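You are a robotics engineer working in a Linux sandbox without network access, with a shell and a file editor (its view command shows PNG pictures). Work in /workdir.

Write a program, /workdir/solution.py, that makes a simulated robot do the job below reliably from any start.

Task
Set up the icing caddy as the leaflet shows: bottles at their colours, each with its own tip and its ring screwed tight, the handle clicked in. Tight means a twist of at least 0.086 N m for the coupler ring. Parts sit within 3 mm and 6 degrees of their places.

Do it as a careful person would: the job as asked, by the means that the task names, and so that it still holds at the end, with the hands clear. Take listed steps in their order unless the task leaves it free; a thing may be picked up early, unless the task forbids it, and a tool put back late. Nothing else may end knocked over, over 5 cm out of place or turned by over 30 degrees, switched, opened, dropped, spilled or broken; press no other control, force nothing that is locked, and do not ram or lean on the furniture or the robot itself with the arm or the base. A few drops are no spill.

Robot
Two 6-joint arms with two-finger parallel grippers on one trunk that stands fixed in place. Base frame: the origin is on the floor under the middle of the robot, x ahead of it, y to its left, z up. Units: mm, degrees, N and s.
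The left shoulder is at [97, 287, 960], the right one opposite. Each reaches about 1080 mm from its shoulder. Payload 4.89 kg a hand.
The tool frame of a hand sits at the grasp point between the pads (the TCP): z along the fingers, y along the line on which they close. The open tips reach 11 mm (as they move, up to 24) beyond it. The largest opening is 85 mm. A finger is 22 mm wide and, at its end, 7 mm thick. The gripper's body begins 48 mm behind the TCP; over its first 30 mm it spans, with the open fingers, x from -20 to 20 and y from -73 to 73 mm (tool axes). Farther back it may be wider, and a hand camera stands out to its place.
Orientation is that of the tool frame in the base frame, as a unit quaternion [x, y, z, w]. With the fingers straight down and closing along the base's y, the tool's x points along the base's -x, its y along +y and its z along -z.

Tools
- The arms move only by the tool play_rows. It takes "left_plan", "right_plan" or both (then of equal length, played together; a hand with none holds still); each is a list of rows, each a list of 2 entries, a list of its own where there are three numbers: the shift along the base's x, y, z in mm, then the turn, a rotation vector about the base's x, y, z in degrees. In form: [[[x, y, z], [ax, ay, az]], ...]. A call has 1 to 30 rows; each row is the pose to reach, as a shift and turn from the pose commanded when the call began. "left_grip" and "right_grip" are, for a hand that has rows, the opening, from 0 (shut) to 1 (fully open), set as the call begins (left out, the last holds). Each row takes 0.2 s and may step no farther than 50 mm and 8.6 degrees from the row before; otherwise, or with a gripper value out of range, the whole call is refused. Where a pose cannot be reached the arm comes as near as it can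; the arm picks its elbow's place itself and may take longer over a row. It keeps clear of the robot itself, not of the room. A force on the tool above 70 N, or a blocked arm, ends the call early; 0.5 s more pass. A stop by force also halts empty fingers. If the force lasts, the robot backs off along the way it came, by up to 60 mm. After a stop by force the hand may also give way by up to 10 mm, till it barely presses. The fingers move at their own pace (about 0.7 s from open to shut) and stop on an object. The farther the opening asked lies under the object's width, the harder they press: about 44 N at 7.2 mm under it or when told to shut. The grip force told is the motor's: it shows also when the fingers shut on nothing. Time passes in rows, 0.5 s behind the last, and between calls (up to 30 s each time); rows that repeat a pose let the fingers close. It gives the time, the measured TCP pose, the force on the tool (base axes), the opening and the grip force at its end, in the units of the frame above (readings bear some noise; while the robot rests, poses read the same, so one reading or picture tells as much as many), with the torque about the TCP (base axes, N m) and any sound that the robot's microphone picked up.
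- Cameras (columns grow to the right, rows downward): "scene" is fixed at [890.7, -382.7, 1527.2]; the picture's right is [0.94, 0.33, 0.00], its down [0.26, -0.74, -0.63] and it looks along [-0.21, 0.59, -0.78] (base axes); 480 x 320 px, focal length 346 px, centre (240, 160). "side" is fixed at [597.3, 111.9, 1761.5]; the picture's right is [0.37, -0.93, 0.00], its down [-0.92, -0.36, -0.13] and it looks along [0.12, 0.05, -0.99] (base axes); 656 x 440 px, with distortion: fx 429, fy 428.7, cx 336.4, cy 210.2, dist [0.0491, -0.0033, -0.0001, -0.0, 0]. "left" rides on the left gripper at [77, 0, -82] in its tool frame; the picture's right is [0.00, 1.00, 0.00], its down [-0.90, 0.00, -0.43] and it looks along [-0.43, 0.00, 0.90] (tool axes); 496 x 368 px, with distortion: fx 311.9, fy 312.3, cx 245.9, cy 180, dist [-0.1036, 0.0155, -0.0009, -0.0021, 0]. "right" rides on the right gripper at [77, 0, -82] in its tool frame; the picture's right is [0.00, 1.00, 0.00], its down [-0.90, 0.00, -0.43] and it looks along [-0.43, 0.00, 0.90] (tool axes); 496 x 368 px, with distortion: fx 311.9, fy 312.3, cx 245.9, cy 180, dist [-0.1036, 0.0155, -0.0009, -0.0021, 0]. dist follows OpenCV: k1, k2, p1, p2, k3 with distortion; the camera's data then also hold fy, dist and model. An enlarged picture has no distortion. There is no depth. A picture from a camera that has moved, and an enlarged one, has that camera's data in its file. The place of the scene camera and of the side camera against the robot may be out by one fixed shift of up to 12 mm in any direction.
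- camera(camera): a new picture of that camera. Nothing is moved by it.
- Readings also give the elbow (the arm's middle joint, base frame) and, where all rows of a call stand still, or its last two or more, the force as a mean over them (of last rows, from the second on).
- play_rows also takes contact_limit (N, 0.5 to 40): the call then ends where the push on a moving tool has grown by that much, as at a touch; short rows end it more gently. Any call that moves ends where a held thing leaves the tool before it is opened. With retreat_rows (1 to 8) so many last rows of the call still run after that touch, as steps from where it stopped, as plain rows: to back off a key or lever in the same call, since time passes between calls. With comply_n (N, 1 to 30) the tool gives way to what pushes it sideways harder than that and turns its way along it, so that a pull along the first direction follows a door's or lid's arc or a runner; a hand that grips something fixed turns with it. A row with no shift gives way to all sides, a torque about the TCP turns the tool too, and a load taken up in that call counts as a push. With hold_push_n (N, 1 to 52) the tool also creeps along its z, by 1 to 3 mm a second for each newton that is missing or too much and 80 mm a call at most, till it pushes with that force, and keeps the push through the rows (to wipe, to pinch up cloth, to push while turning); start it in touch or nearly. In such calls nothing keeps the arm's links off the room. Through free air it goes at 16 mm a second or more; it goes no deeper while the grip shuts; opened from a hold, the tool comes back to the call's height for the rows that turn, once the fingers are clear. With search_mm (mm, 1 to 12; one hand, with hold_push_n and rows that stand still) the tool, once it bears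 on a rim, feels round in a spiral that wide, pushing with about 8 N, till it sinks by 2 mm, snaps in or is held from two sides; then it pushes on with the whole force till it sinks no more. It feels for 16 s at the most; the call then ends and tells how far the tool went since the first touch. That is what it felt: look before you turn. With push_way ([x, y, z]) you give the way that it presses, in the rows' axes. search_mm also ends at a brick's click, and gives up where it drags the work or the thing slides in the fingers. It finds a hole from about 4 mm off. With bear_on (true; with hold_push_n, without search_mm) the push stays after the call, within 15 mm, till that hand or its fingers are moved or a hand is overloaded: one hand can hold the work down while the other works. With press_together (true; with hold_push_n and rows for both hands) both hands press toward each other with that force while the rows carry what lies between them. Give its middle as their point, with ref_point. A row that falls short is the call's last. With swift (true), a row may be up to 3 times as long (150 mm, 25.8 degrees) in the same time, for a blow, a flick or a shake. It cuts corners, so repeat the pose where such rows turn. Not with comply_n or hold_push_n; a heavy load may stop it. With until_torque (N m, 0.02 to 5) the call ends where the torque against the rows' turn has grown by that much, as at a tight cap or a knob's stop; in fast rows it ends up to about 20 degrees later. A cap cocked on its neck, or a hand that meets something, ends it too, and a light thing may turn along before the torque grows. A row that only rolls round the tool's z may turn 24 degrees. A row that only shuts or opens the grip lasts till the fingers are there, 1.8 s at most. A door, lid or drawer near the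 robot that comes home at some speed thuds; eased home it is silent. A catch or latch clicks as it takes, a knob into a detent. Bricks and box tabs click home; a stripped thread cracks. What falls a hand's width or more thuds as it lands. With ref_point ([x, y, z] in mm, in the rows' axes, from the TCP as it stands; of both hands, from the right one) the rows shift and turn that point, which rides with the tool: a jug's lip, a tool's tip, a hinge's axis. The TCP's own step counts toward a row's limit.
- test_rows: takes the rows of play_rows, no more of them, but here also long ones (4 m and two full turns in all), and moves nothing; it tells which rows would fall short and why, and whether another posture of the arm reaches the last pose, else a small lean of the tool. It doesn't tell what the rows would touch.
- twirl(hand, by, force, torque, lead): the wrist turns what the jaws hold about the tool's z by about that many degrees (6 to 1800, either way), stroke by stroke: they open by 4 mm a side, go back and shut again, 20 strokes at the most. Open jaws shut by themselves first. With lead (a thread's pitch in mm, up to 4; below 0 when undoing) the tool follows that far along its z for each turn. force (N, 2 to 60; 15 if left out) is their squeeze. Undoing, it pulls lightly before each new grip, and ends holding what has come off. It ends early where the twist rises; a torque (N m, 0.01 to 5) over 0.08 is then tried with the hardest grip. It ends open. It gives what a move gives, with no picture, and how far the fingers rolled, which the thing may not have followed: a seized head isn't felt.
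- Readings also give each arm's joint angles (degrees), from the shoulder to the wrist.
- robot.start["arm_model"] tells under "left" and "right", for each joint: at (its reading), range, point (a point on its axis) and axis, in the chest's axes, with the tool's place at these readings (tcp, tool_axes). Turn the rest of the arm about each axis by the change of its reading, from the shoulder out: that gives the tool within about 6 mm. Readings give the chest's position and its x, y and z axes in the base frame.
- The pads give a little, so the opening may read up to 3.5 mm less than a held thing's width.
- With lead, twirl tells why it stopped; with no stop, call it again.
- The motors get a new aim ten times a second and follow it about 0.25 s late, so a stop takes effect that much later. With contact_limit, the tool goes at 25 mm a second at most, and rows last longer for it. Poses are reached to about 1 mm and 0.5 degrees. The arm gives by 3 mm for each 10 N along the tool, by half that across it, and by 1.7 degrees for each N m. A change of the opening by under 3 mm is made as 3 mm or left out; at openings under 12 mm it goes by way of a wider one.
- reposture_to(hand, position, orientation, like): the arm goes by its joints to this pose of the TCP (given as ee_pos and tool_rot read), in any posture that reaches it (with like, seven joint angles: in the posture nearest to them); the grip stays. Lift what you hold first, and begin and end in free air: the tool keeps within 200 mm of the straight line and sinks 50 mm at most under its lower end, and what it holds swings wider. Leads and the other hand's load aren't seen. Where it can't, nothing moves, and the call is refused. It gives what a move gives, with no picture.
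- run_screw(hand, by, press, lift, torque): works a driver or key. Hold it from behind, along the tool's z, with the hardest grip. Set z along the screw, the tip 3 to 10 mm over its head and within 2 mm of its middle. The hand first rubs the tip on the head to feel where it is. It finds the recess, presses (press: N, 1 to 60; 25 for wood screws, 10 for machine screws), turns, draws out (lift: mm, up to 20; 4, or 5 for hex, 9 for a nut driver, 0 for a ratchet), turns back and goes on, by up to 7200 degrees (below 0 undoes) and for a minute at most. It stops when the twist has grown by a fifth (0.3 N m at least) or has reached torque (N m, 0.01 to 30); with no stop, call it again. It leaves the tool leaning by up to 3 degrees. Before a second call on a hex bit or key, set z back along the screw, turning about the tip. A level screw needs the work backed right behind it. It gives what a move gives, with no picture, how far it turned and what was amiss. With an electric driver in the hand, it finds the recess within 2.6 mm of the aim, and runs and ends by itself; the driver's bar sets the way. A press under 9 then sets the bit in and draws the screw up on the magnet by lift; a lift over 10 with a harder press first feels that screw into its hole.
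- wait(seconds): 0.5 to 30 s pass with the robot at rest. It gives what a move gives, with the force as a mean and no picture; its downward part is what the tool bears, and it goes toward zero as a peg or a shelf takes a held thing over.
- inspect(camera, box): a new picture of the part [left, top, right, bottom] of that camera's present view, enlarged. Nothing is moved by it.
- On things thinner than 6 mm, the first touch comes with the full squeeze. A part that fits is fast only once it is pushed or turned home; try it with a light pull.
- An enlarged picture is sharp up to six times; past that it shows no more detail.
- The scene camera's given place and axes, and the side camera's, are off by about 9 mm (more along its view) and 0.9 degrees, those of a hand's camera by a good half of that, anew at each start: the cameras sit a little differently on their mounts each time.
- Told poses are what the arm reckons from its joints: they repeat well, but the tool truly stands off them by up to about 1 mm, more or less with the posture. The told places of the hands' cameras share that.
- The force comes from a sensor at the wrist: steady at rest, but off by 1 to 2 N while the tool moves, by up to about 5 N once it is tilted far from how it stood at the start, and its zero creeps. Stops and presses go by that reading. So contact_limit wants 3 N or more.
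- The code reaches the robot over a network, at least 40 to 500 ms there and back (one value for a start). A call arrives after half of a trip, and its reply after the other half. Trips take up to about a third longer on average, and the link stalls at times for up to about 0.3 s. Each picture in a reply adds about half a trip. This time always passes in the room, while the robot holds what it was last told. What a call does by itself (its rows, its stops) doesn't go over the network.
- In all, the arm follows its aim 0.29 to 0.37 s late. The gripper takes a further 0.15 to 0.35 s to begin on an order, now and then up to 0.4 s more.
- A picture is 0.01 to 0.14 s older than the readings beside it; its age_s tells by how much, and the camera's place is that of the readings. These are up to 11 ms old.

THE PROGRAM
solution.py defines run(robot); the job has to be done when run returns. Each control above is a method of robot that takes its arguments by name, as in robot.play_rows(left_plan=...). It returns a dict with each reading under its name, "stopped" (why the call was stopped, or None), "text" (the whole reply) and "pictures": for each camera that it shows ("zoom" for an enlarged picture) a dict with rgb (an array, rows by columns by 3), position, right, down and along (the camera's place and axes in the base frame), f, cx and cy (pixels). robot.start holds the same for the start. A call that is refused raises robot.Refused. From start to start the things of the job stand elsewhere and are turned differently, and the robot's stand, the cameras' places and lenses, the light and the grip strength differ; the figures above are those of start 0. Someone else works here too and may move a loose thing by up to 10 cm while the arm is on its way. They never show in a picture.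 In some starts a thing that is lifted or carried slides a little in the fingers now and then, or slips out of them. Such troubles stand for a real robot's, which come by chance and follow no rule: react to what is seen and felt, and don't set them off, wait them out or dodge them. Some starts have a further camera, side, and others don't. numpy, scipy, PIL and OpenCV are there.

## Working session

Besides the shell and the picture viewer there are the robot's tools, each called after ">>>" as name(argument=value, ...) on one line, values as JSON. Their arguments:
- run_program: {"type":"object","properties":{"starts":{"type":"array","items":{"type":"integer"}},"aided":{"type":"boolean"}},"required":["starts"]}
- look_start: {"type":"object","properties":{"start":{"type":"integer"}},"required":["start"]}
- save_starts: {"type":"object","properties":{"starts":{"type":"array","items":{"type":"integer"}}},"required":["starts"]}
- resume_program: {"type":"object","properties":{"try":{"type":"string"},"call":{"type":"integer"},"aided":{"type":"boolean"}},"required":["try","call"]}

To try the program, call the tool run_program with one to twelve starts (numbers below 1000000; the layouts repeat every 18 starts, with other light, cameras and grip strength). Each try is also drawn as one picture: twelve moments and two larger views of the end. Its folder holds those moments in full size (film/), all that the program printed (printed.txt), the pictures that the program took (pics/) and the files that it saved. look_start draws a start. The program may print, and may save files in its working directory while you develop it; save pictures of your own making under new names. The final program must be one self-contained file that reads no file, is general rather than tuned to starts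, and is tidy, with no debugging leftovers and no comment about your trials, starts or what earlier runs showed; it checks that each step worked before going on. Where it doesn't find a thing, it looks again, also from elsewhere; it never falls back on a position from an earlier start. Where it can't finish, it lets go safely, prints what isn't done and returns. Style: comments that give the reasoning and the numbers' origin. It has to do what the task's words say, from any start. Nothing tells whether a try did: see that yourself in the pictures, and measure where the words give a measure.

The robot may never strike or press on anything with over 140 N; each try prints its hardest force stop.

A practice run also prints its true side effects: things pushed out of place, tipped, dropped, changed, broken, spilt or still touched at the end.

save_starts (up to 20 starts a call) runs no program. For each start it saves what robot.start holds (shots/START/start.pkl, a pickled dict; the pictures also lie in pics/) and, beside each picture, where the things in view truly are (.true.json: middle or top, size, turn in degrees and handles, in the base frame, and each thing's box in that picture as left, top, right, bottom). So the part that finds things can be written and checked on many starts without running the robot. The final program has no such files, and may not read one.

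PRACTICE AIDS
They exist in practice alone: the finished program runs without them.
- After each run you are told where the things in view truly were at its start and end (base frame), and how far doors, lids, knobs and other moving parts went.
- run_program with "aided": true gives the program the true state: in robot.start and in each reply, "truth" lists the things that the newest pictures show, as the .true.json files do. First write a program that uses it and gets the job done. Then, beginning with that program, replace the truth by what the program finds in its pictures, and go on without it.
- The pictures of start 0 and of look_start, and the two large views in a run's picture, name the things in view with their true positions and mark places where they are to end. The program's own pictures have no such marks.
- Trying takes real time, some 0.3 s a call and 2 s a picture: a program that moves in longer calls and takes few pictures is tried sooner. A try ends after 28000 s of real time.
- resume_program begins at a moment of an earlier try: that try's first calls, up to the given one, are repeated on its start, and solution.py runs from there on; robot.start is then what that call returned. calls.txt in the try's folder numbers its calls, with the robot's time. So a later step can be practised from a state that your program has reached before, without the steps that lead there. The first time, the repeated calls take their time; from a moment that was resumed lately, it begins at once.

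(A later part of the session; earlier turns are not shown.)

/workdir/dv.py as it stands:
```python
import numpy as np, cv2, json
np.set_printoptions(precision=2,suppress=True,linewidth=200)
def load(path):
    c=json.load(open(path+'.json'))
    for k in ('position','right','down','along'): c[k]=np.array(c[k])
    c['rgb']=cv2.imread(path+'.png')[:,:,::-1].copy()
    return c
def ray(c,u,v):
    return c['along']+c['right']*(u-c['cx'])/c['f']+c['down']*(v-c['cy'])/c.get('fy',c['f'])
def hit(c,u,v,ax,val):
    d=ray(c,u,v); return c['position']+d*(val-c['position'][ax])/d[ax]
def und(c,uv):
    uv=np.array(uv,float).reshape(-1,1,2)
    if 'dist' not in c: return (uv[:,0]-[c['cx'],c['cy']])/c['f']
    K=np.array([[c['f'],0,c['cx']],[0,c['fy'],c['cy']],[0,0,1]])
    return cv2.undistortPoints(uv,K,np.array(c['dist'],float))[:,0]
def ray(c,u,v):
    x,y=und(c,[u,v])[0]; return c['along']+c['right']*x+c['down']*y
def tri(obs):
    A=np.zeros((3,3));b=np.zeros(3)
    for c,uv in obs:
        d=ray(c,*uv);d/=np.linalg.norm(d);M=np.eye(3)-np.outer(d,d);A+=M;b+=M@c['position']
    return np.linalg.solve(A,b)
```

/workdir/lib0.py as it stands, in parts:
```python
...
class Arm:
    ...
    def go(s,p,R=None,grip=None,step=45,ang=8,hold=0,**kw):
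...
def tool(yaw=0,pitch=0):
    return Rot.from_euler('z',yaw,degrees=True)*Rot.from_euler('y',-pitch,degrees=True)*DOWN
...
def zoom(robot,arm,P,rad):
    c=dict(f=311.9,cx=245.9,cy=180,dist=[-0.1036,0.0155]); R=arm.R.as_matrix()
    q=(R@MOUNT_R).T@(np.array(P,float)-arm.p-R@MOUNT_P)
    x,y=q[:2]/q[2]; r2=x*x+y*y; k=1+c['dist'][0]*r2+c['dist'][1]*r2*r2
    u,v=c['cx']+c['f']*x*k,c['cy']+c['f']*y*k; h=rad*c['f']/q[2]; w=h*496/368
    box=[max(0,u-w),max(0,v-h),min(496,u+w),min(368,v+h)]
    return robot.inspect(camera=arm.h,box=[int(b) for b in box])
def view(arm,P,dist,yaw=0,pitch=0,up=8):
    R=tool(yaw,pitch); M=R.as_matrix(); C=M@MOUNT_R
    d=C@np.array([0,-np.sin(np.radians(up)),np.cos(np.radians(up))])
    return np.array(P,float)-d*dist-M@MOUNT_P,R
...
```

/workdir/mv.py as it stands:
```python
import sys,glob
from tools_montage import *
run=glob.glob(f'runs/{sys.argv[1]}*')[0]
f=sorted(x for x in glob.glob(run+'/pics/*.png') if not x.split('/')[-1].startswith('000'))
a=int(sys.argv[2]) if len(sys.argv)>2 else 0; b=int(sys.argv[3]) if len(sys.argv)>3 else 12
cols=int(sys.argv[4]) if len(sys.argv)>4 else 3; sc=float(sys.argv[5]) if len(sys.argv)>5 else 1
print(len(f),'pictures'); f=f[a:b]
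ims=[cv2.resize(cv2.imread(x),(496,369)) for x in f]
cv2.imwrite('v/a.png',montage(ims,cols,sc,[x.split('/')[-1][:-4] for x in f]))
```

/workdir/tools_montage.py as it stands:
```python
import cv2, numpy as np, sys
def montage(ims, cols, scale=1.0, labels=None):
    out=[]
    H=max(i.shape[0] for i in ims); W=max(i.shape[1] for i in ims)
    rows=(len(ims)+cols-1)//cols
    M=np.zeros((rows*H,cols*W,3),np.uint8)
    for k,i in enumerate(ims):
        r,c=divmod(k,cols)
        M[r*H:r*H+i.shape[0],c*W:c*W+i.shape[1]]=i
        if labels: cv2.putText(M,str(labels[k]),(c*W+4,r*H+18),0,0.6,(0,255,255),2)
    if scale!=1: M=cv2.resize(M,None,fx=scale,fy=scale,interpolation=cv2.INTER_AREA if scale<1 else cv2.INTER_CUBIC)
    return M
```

View /workdir/v/a.png

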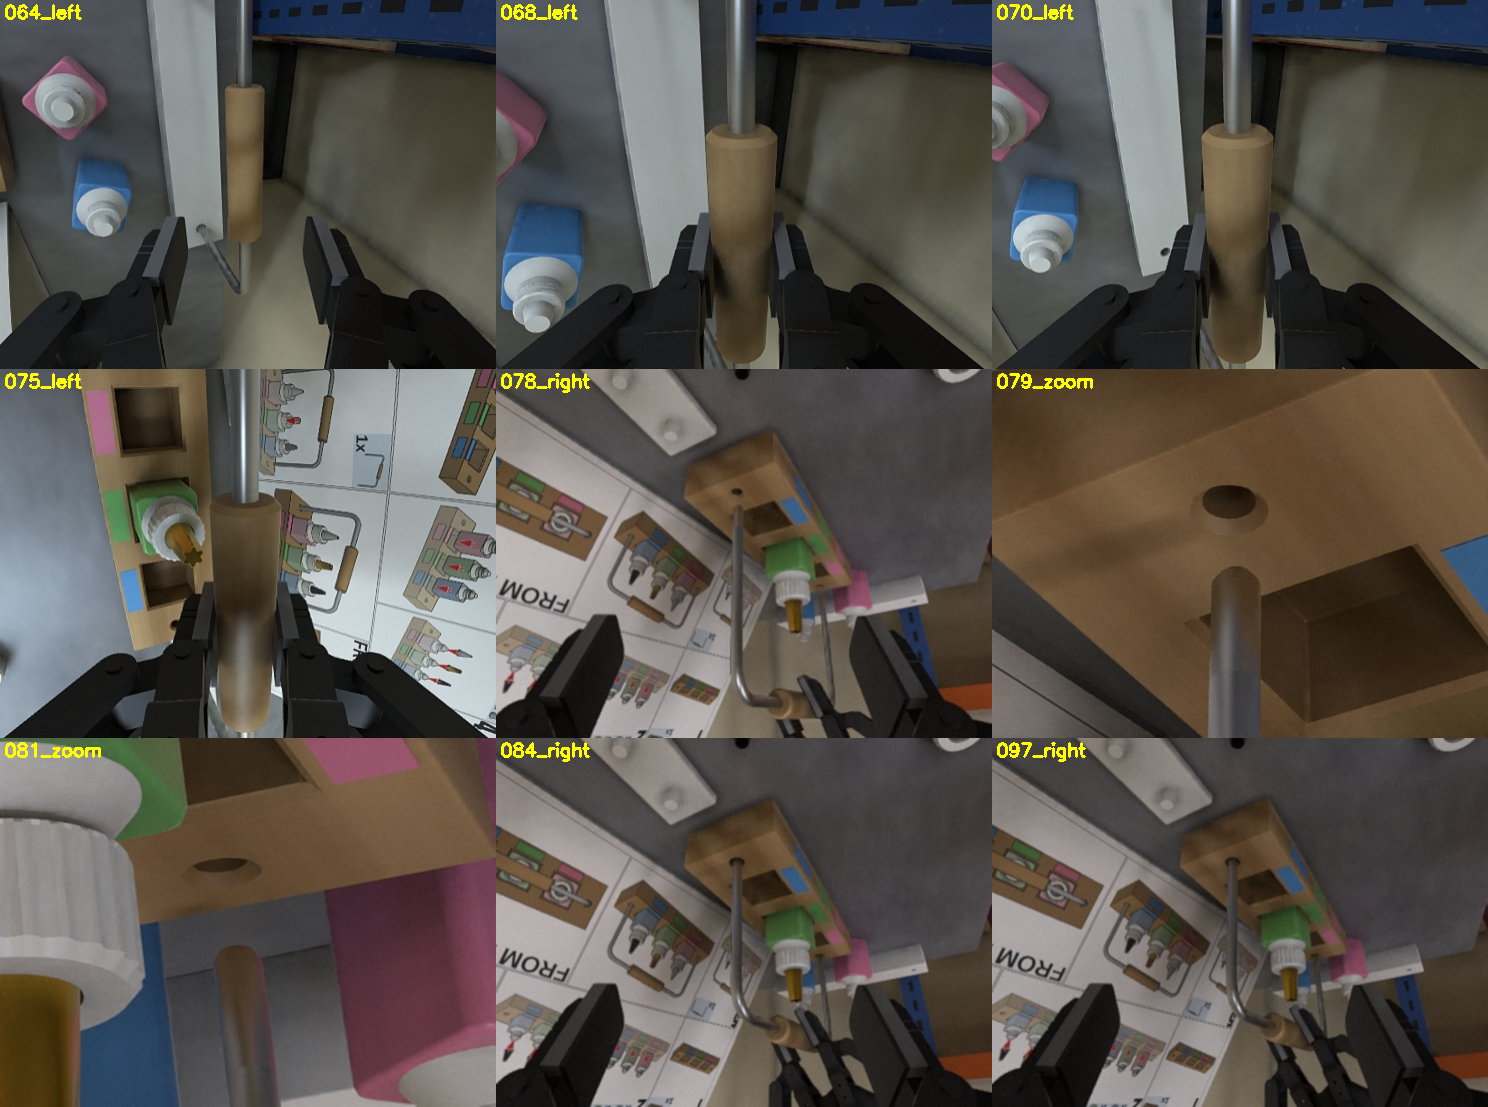

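```bash
cd /workdir; cat lib0.py > solution.py; cat >> solution.py <<'E'
def run(robot):
    L=Arm(robot,'left'); R=Arm(robot,'right'); D=[]; T={}
    def keep(o,tag):
        c=list(o['pictures'].values())[0]
        for t in o['truth']: T[t['name']+str(t.get('centre') if 'ring' in t['name'] else '')]=t
        D.append(dict(tag=tag,cam=c,p=o['left_ee_pos'],q=o['left_tool_rot'],w=o['left_grip_width']))
    R.go([430,-330,1080],tool(0,0))
    for p,yaw,pitch in (([700,330,1080],10,0),([820,300,1040],5,5),([800,130,1040],-10,5),([760,-30,1030],-20,10),([660,-30,1070],-10,0),([680,160,1080],0,0)):
        o=L.go(p,tool(yaw,pitch),hold=2)
        if 'out of reach' in o['text']: print('OOR',p)
        keep(robot.camera(camera='left'),'survey')
    C=np.array(T['icing caddy']['centre'])+[0,0,20]
    for yaw,pitch,dist in ((0,15,300),(-75,5,250),(0,0,230),(75,-5,250)):
        p,r=view(L,C,dist,yaw,pitch,10)
        o=L.go(p,r,hold=2)
        if 'out of reach' in o['text']: print('OOR',p)
        keep(robot.camera(camera='left'),'calib')
        keep(zoom(robot,L,C,100),'calibz')
    F=np.array(T['leaflet']['centre'])
    p,r=view(L,F+[-40,0,-50],330,0,30,10); p[2]=max(p[2],980); L.go(p,r,hold=2)
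    keep(zoom(robot,L,F+[-40,0,-50],90),'leaflet')
    pickle.dump((D,T),open('data.pkl','wb'))
E
```

```text
(no output)
```

>>> run_program(starts=[18,19,20,21,22,23], aided=true)

```text
start 18: the program crashed; ended at 4 s after 3 calls; force stops 0; side effects: none; picture: runs/010_start18/film.png
truly, at the start (base frame, mm): pink icing bottle middle [739.0, 322.0, 785.0], turned -54.0 degrees; silver icing tip middle [941.0, -16.0, 767.0], turned -35.0 degrees; green icing bottle middle [731.0, 402.0, 785.0], turned -45.0 degrees; gold icing tip middle [884.0, -117.0, 757.0], turned 41.0 degrees; blue icing bottle middle [954.0, 318.0, 785.0], turned -95.0 degrees; black icing tip middle [971.0, 83.0, 747.0], turned -106.0 degrees; coupler ring middle [672.0, -6.0, 748.0], turned -88.0 degrees; coupler ring middle [707.0, 48.0, 748.0], turned -90.0 degrees; coupler ring middle [704.0, -101.0, 748.0], turned 177.0 degrees; caddy handle middle [863.0, 487.0, 819.0], turned 1.0 degrees; glass storage jar middle [419.0, 661.0, 1030.0], turned 9.0 degrees; tape spool middle [808.0, -372.0, 825.0], turned 155.0 degrees
truly, at the end (base frame, mm): pink icing bottle middle [739.0, 322.0, 785.0], turned -54.0 degrees; silver icing tip middle [941.0, -16.0, 767.0], turned -35.0 degrees; green icing bottle middle [731.0, 402.0, 785.0], turned -45.0 degrees; gold icing tip middle [884.0, -117.0, 757.0], turned 41.0 degrees; blue icing bottle middle [954.0, 318.0, 785.0], turned -95.0 degrees; black icing tip middle [971.0, 83.0, 747.0], turned -106.0 degrees; coupler ring middle [672.0, -6.0, 748.0], turned -88.0 degrees; coupler ring middle [707.0, 48.0, 748.0], turned -90.0 degrees; coupler ring middle [704.0, -101.0, 748.0], turned 177.0 degrees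; caddy handle middle [863.0, 487.0, 819.0], turned 1.0 degrees; icing caddy middle [836.0, 200.0, 760.0], turned -90.0 degrees; handle rest middle [863.0, 487.0, 757.0], turned -89.0 degrees; glass storage jar middle [419.0, 661.0, 1030.0], turned 9.0 degrees
Traceback (most recent call last):
  File "solution.py", line 57, in run
    keep(robot.camera(camera='left'),'survey')
    ~~~~^^^^^^^^^^^^^^^^^^^^^^^^^^^^^^^^^^^^^^
  File "solution.py", line 52, in keep
    D.append(dict(tag=tag,cam=c,p=o['left_ee_pos'],q=o['left_tool_rot'],w=o['left_grip_width']))
                                  ~^^^^^^^^^^^^^^^
KeyError: 'left_ee_pos'

start 19: the program crashed; ended at 5 s after 3 calls; force stops 0; side effects: none; picture: runs/010_start19/film.png
truly, at the start (base frame, mm): pink icing bottle middle [846.0, 372.0, 785.0], turned 104.0 degrees; silver icing tip middle [973.0, 75.0, 757.0], turned 96.0 degrees; green icing bottle middle [747.0, 357.0, 785.0], turned -132.0 degrees; gold icing tip middle [1017.0, -40.0, 757.0], turned -146.0 degrees; blue icing bottle middle [946.0, 310.0, 785.0], turned 79.0 degrees; black icing tip middle [925.0, 161.0, 757.0], turned -38.0 degrees; coupler ring middle [785.0, 7.0, 748.0], turned -118.0 degrees; coupler ring middle [704.0, 29.0, 748.0], turned -10.0 degrees; coupler ring middle [667.0, -81.0, 748.0], turned -114.0 degrees; caddy handle middle [824.0, 447.0, 819.0], turned 2.0 degrees; glass storage jar middle [419.0, 661.0, 1030.0], turned 9.0 degrees; golden syrup bottle middle [278.0, 633.0, 1031.0], turned -1.0 degrees; tape spool middle [808.0, -372.0, 825.0], turned 155.0 degrees; empty core middle [808.0, -372.0, 824.0], turned 108.0 degrees; nozzle stand middle [856.0, -25.0, 751.0], turned -90.0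 degrees
truly, at the end (base frame, mm): pink icing bottle middle [846.0, 372.0, 785.0], turned 104.0 degrees; silver icing tip middle [973.0, 75.0, 757.0], turned 96.0 degrees; green icing bottle middle [747.0, 357.0, 785.0], turned -132.0 degrees; gold icing tip middle [1017.0, -40.0, 757.0], turned -146.0 degrees; blue icing bottle middle [946.0, 310.0, 785.0], turned 79.0 degrees; black icing tip middle [925.0, 161.0, 757.0], turned -38.0 degrees; coupler ring middle [785.0, 7.0, 748.0], turned -118.0 degrees; coupler ring middle [704.0, 29.0, 748.0], turned -10.0 degrees; coupler ring middle [667.0, -81.0, 748.0], turned -114.0 degrees; caddy handle middle [824.0, 447.0, 819.0], turned 2.0 degrees; handle rest middle [824.0, 447.0, 757.0], turned -88.0 degrees; icing caddy middle [836.0, 200.0, 760.0], turned -90.0 degrees; glass storage jar middle [419.0, 661.0, 1030.0], turned 9.0 degrees
Traceback (most recent call last):
  File "solution.py", line 57, in run
    keep(robot.camera(camera='left'),'survey')
    ~~~~^^^^^^^^^^^^^^^^^^^^^^^^^^^^^^^^^^^^^^
  File "solution.py", line 52, in keep
    D.append(dict(tag=tag,cam=c,p=o['left_ee_pos'],q=o['left_tool_rot'],w=o['left_grip_width']))
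                                  ~^^^^^^^^^^^^^^^
KeyError: 'left_ee_pos'

start 20: the program crashed; ended at 5 s after 3 calls; force stops 0; side effects: none; picture: runs/010_start20/film.png
truly, at the start (base frame, mm): pink icing bottle middle [766.0, 373.0, 785.0], turned -60.0 degrees; silver icing tip middle [728.0, 66.0, 757.0], turned -107.0 degrees; green icing bottle middle [788.0, 476.0, 785.0], turned -70.0 degrees; gold icing tip middle [982.0, -26.0, 748.0], turned 51.0 degrees; blue icing bottle middle [982.0, 451.0, 785.0], turned -63.0 degrees; black icing tip middle [945.0, 100.0, 767.0], turned 155.0 degrees; coupler ring middle [758.0, 248.0, 748.0], turned 155.0 degrees; coupler ring middle [754.0, 170.0, 748.0], turned 175.0 degrees; coupler ring middle [793.0, 3.0, 748.0], turned -142.0 degrees; caddy handle middle [867.0, 579.0, 819.0], turned -5.0 degrees; glass storage jar middle [469.0, 761.0, 1030.0], turned 9.0 degrees; golden syrup bottle middle [328.0, 733.0, 1031.0], turned -1.0 degrees; wide tape dispenser middle [826.0, -289.0, 797.0], turned -90.0 degrees; tape spool middle [858.0, -350.0, 825.0], turned 155.0 degrees; empty core middle [858.0, -350.0, 824.0], turned 108.0 degrees; nozzle stand middle [937.0, 60.0, 751.0], turned -82.0 degrees
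truly, at the end (base frame, mm): pink icing bottle middle [766.0, 373.0, 785.0], turned -60.0 degrees; silver icing tip middle [728.0, 66.0, 757.0], turned -107.0 degrees; green icing bottle middle [788.0, 476.0, 785.0], turned -70.0 degrees; gold icing tip middle [982.0, -26.0, 748.0], turned 51.0 degrees; blue icing bottle middle [982.0, 451.0, 785.0], turned -63.0 degrees; black icing tip middle [945.0, 100.0, 767.0], turned 155.0 degrees; coupler ring middle [758.0, 248.0, 748.0], turned 155.0 degrees; coupler ring middle [754.0, 170.0, 748.0], turned 175.0 degrees; coupler ring middle [793.0, 3.0, 748.0], turned -142.0 degrees; caddy handle middle [867.0, 579.0, 819.0], turned -5.0 degrees; icing caddy middle [886.0, 300.0, 760.0], turned -90.0 degrees; handle rest middle [867.0, 579.0, 757.0], turned -95.0 degrees
Traceback (most recent call last):
  File "solution.py", line 57, in run
    keep(robot.camera(camera='left'),'survey')
    ~~~~^^^^^^^^^^^^^^^^^^^^^^^^^^^^^^^^^^^^^^
  File "solution.py", line 52, in keep
    D.append(dict(tag=tag,cam=c,p=o['left_ee_pos'],q=o['left_tool_rot'],w=o['left_grip_width']))
                                  ~^^^^^^^^^^^^^^^
KeyError: 'left_ee_pos'

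start 21: the program crashed; ended at 4 s after 3 calls; force stops 0; side effects: none; picture: runs/010_start21/film.png
truly, at the start (base frame, mm): pink icing bottle middle [825.0, 374.0, 785.0], turned -2.0 degrees; silver icing tip middle [987.0, -42.0, 767.0], turned -86.0 degrees; green icing bottle middle [823.0, 201.0, 785.0], turned -173.0 degrees; gold icing tip middle [921.0, -132.0, 757.0], turned -44.0 degrees; blue icing bottle middle [965.0, 385.0, 785.0], turned -48.0 degrees; black icing tip middle [983.0, 8.0, 767.0], turned -86.0 degrees; coupler ring middle [846.0, 73.0, 748.0], turned -100.0 degrees; coupler ring middle [882.0, -21.0, 748.0], turned -72.0 degrees; coupler ring middle [781.0, -80.0, 748.0], turned -165.0 degrees; caddy handle middle [966.0, 473.0, 819.0], turned 2.0 degrees; glass storage jar middle [519.0, 661.0, 1030.0], turned 9.0 degrees; golden syrup bottle middle [378.0, 633.0, 1031.0], turned -1.0 degrees
truly, at the end (base frame, mm): pink icing bottle middle [825.0, 374.0, 785.0], turned -2.0 degrees; silver icing tip middle [987.0, -42.0, 767.0], turned -86.0 degrees; green icing bottle middle [823.0, 201.0, 785.0], turned -173.0 degrees; gold icing tip middle [921.0, -132.0, 757.0], turned -44.0 degrees; blue icing bottle middle [965.0, 385.0, 785.0], turned -48.0 degrees; black icing tip middle [983.0, 8.0, 767.0], turned -86.0 degrees; coupler ring middle [846.0, 73.0, 748.0], turned -100.0 degrees; coupler ring middle [882.0, -21.0, 748.0], turned -72.0 degrees; coupler ring middle [781.0, -80.0, 748.0], turned -165.0 degrees; caddy handle middle [966.0, 473.0, 819.0], turned 2.0 degrees; glass storage jar middle [519.0, 661.0, 1030.0], turned 9.0 degrees; icing caddy middle [936.0, 200.0, 760.0], turned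 -90.0 degrees; handle rest middle [966.0, 473.0, 757.0], turned -88.0 degrees; golden syrup bottle middle [378.0, 633.0, 1031.0], turned -1.0 degrees
Traceback (most recent call last):
  File "solution.py", line 57, in run
    keep(robot.camera(camera='left'),'survey')
    ~~~~^^^^^^^^^^^^^^^^^^^^^^^^^^^^^^^^^^^^^^
  File "solution.py", line 52, in keep
    D.append(dict(tag=tag,cam=c,p=o['left_ee_pos'],q=o['left_tool_rot'],w=o['left_grip_width']))
                                  ~^^^^^^^^^^^^^^^
KeyError: 'left_ee_pos'

start 22: the program crashed; ended at 5 s after 3 calls; force stops 0; side effects: none; picture: runs/010_start22/film.png
truly, at the start (base frame, mm): pink icing bottle middle [859.0, 442.0, 785.0], turned -115.0 degrees; silver icing tip middle [844.0, 25.0, 767.0], turned -93.0 degrees; green icing bottle middle [678.0, 342.0, 785.0], turned 125.0 degrees; gold icing tip middle [928.0, 12.0, 757.0], turned 25.0 degrees; blue icing bottle middle [1030.0, 441.0, 785.0], turned 154.0 degrees; black icing tip middle [908.0, 180.0, 757.0], turned 11.0 degrees; coupler ring middle [686.0, 122.0, 748.0], turned -82.0 degrees; coupler ring middle [742.0, 33.0, 748.0], turned 21.0 degrees; coupler ring middle [666.0, -23.0, 748.0], turned 56.0 degrees; caddy handle middle [809.0, 531.0, 819.0], turned 5.0 degrees; glass storage jar middle [419.0, 711.0, 1030.0], turned 9.0 degrees; lid middle [419.0, 711.0, 1115.0], turned 9.0 degrees; golden syrup bottle middle [278.0, 683.0, 1031.0], turned -1.0 degrees; nozzle stand middle [844.0, 25.0, 751.0], turned -93.0 degrees; tape spool middle [808.0, -322.0, 825.0], turned 155.0 degrees; empty core middle [808.0, -322.0, 824.0], turned 108.0 degrees
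truly, at the end (base frame, mm): pink icing bottle middle [859.0, 442.0, 785.0], turned -115.0 degrees; silver icing tip middle [844.0, 25.0, 767.0], turned -93.0 degrees; green icing bottle middle [678.0, 342.0, 785.0], turned 125.0 degrees; gold icing tip middle [928.0, 12.0, 757.0], turned 25.0 degrees; blue icing bottle middle [1030.0, 441.0, 785.0], turned 154.0 degrees; black icing tip middle [908.0, 180.0, 757.0], turned 11.0 degrees; coupler ring middle [686.0, 122.0, 748.0], turned -82.0 degrees; coupler ring middle [742.0, 33.0, 748.0], turned 21.0 degrees; coupler ring middle [666.0, -23.0, 748.0], turned 56.0 degrees; caddy handle middle [809.0, 531.0, 819.0], turned 5.0 degrees; icing caddy middle [836.0, 250.0, 760.0], turned -90.0 degrees; handle rest middle [809.0, 531.0, 757.0], turned -85.0 degrees
Traceback (most recent call last):
  File "solution.py", line 57, in run
    keep(robot.camera(camera='left'),'survey')
    ~~~~^^^^^^^^^^^^^^^^^^^^^^^^^^^^^^^^^^^^^^
  File "solution.py", line 52, in keep
    D.append(dict(tag=tag,cam=c,p=o['left_ee_pos'],q=o['left_tool_rot'],w=o['left_grip_width']))
                                  ~^^^^^^^^^^^^^^^
KeyError: 'left_ee_pos'

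start 23: the program crashed; ended at 5 s after 3 calls; force stops 0; side effects: none; picture: runs/010_start23/film.png
truly, at the start (base frame, mm): pink icing bottle middle [807.0, 484.0, 785.0], turned 42.0 degrees; silver icing tip middle [749.0, 48.0, 757.0], turned -153.0 degrees; green icing bottle middle [684.0, 376.0, 785.0], turned 145.0 degrees; gold icing tip middle [790.0, -43.0, 757.0], turned 152.0 degrees; blue icing bottle middle [894.0, 499.0, 785.0], turned -106.0 degrees; black icing tip middle [783.0, 103.0, 757.0], turned -53.0 degrees; coupler ring middle [741.0, 193.0, 748.0], turned 96.0 degrees; coupler ring middle [661.0, 166.0, 748.0], turned -53.0 degrees; coupler ring middle [736.0, -13.0, 748.0], turned 96.0 degrees; caddy handle middle [834.0, 584.0, 819.0], turned 5.0 degrees; glass storage jar middle [419.0, 761.0, 1030.0], turned 9.0 degrees; handle rest middle [834.0, 584.0, 757.0], turned -85.0 degrees; icing caddy middle [836.0, 300.0, 760.0], turned -90.0 degrees
truly, at the end (base frame, mm): pink icing bottle middle [807.0, 484.0, 785.0], turned 42.0 degrees; silver icing tip middle [749.0, 48.0, 757.0], turned -153.0 degrees; green icing bottle middle [684.0, 376.0, 785.0], turned 145.0 degrees; gold icing tip middle [790.0, -43.0, 757.0], turned 152.0 degrees; blue icing bottle middle [894.0, 499.0, 785.0], turned -106.0 degrees; black icing tip middle [783.0, 103.0, 757.0], turned -53.0 degrees; coupler ring middle [741.0, 193.0, 748.0], turned 96.0 degrees; coupler ring middle [661.0, 166.0, 748.0], turned -53.0 degrees; coupler ring middle [736.0, -13.0, 748.0], turned 96.0 degrees; caddy handle middle [834.0, 584.0, 819.0], turned 5.0 degrees; icing caddy middle [836.0, 300.0, 760.0], turned -90.0 degrees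; leaflet middle [1023.0, 221.0, 873.0], turned -83.0 degrees; handle rest middle [834.0, 584.0, 757.0], turned -85.0 degrees; nozzle stand middle [856.0, 75.0, 751.0], turned -90.0 degrees
Traceback (most recent call last):
  File "solution.py", line 57, in run
    keep(robot.camera(camera='left'),'survey')
    ~~~~^^^^^^^^^^^^^^^^^^^^^^^^^^^^^^^^^^^^^^
  File "solution.py", line 52, in keep
    D.append(dict(tag=tag,cam=c,p=o['left_ee_pos'],q=o['left_tool_rot'],w=o['left_grip_width']))
                                  ~^^^^^^^^^^^^^^^
KeyError: 'left_ee_pos'
```

```bash
cd /workdir; sed -i "s/p=o\['left_ee_pos'\],q=o\['left_tool_rot'\],w=o\['left_grip_width'\]/p=L.last['left_ee_pos'],q=L.last['left_tool_rot'],w=L.last['left_grip_width']/" solution.py; rm -rf runs/010_*
```

```text
(no output)
```

>>> run_program(starts=[18], aided=true)

```text
start 18: the program ran to its end; ended at 31 s after 27 calls; force stops 0; side effects: none; picture: runs/011_start18/film.png
truly, at the start (base frame, mm): pink icing bottle middle [739.0, 322.0, 785.0], turned -54.0 degrees; silver icing tip middle [941.0, -16.0, 767.0], turned -35.0 degrees; green icing bottle middle [731.0, 402.0, 785.0], turned -45.0 degrees; gold icing tip middle [884.0, -117.0, 757.0], turned 41.0 degrees; blue icing bottle middle [954.0, 318.0, 785.0], turned -95.0 degrees; black icing tip middle [971.0, 83.0, 747.0], turned -106.0 degrees; coupler ring middle [672.0, -6.0, 748.0], turned -88.0 degrees; coupler ring middle [707.0, 48.0, 748.0], turned -90.0 degrees; coupler ring middle [704.0, -101.0, 748.0], turned 177.0 degrees; caddy handle middle [863.0, 487.0, 819.0], turned 1.0 degrees; glass storage jar middle [419.0, 661.0, 1030.0], turned 9.0 degrees; tape spool middle [808.0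, -372.0, 825.0], turned 155.0 degrees
truly, at the end (base frame, mm): pink icing bottle middle [739.0, 322.0, 785.0], turned -54.0 degrees; silver icing tip middle [941.0, -16.0, 767.0], turned -35.0 degrees; green icing bottle middle [731.0, 402.0, 785.0], turned -45.0 degrees; gold icing tip middle [884.0, -117.0, 757.0], turned 41.0 degrees; blue icing bottle middle [954.0, 318.0, 785.0], turned -95.0 degrees; black icing tip middle [971.0, 83.0, 747.0], turned -106.0 degrees; coupler ring middle [672.0, -6.0, 748.0], turned -88.0 degrees; coupler ring middle [707.0, 48.0, 748.0], turned -90.0 degrees; coupler ring middle [704.0, -101.0, 748.0], turned 177.0 degrees; caddy handle middle [863.0, 487.0, 819.0], turned 1.0 degrees; leaflet middle [1098.0, 232.0, 873.0], turned -89.0 degrees; icing caddy middle [836.0, 200.0, 760.0], turned -90.0 degrees; nozzle stand middle [923.0, 23.0, 751.0], turned -87.0 degrees; handle rest middle [863.0, 487.0, 757.0], turned -89.0 degrees
```

```bash
cd /workdir; python3 mv.py 011 0 15 4 0.8; python3 -c "
from dv import *
import pickle,glob
from scipy.spatial.transform import Rotation as Rot
D,T=pickle.load(open(glob.glob('runs/011*/data.pkl')[0],'rb'))
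np.set_printoptions(precision=3,suppress=True)
for d in D:
    if d['tag']=='calibz': continue
    R=Rot.from_quat(d['q']).as_matrix(); c=d['cam']
    print(d['p'],R.T@(c['position']-d['p']),R.T@c['along'],R.T@c['right'])
"
```

```text
15 pictures
[700.2, 330.1, 1080.0] [ 76.976   0.717 -81.523] [-0.431  0.001  0.902] [0.003 1.    0.   ]
[820.3, 299.5, 1040.3] [ 76.837   0.847 -81.166] [-0.431  0.     0.902] [0.001 1.    0.001]
[800.1, 129.4, 1040.2] [ 77.137   0.799 -81.53 ] [-0.431 -0.001  0.902] [-0.001  1.     0.001]
[760.1, -30.0, 1029.8] [ 76.972   1.041 -81.788] [-0.431 -0.002  0.902] [0.    1.    0.002]
[660.6, -30.0, 1070.2] [ 76.998   0.762 -81.4  ] [-0.431 -0.001  0.902] [-0.     1.     0.001]
[680.5, 159.9, 1080.4] [ 76.676   0.746 -81.607] [-0.43  -0.001  0.903] [-0.     1.     0.002]
[778.9, 200.6, 979.2] [ 76.629   0.402 -81.41 ] [-0.431 -0.     0.902] [-0.  1.  0.]
[834.9, 203.5, 939.5] [ 77.701   0.051 -81.719] [-0.432  0.001  0.902] [ 0.     1.    -0.001]
[851.6, 199.9, 919.7] [ 77.063   1.189 -81.34 ] [-0.43  -0.003  0.903] [-0.     1.     0.003]
[842.3, 223.2, 937.4] [ 75.985   0.197 -81.388] [-0.43  -0.002  0.903] [0.    1.    0.002]
[930.2, 231.6, 1022.3] [ 76.743   0.874 -81.54 ] [-0.429 -0.     0.903] [0.002 1.    0.001]
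```

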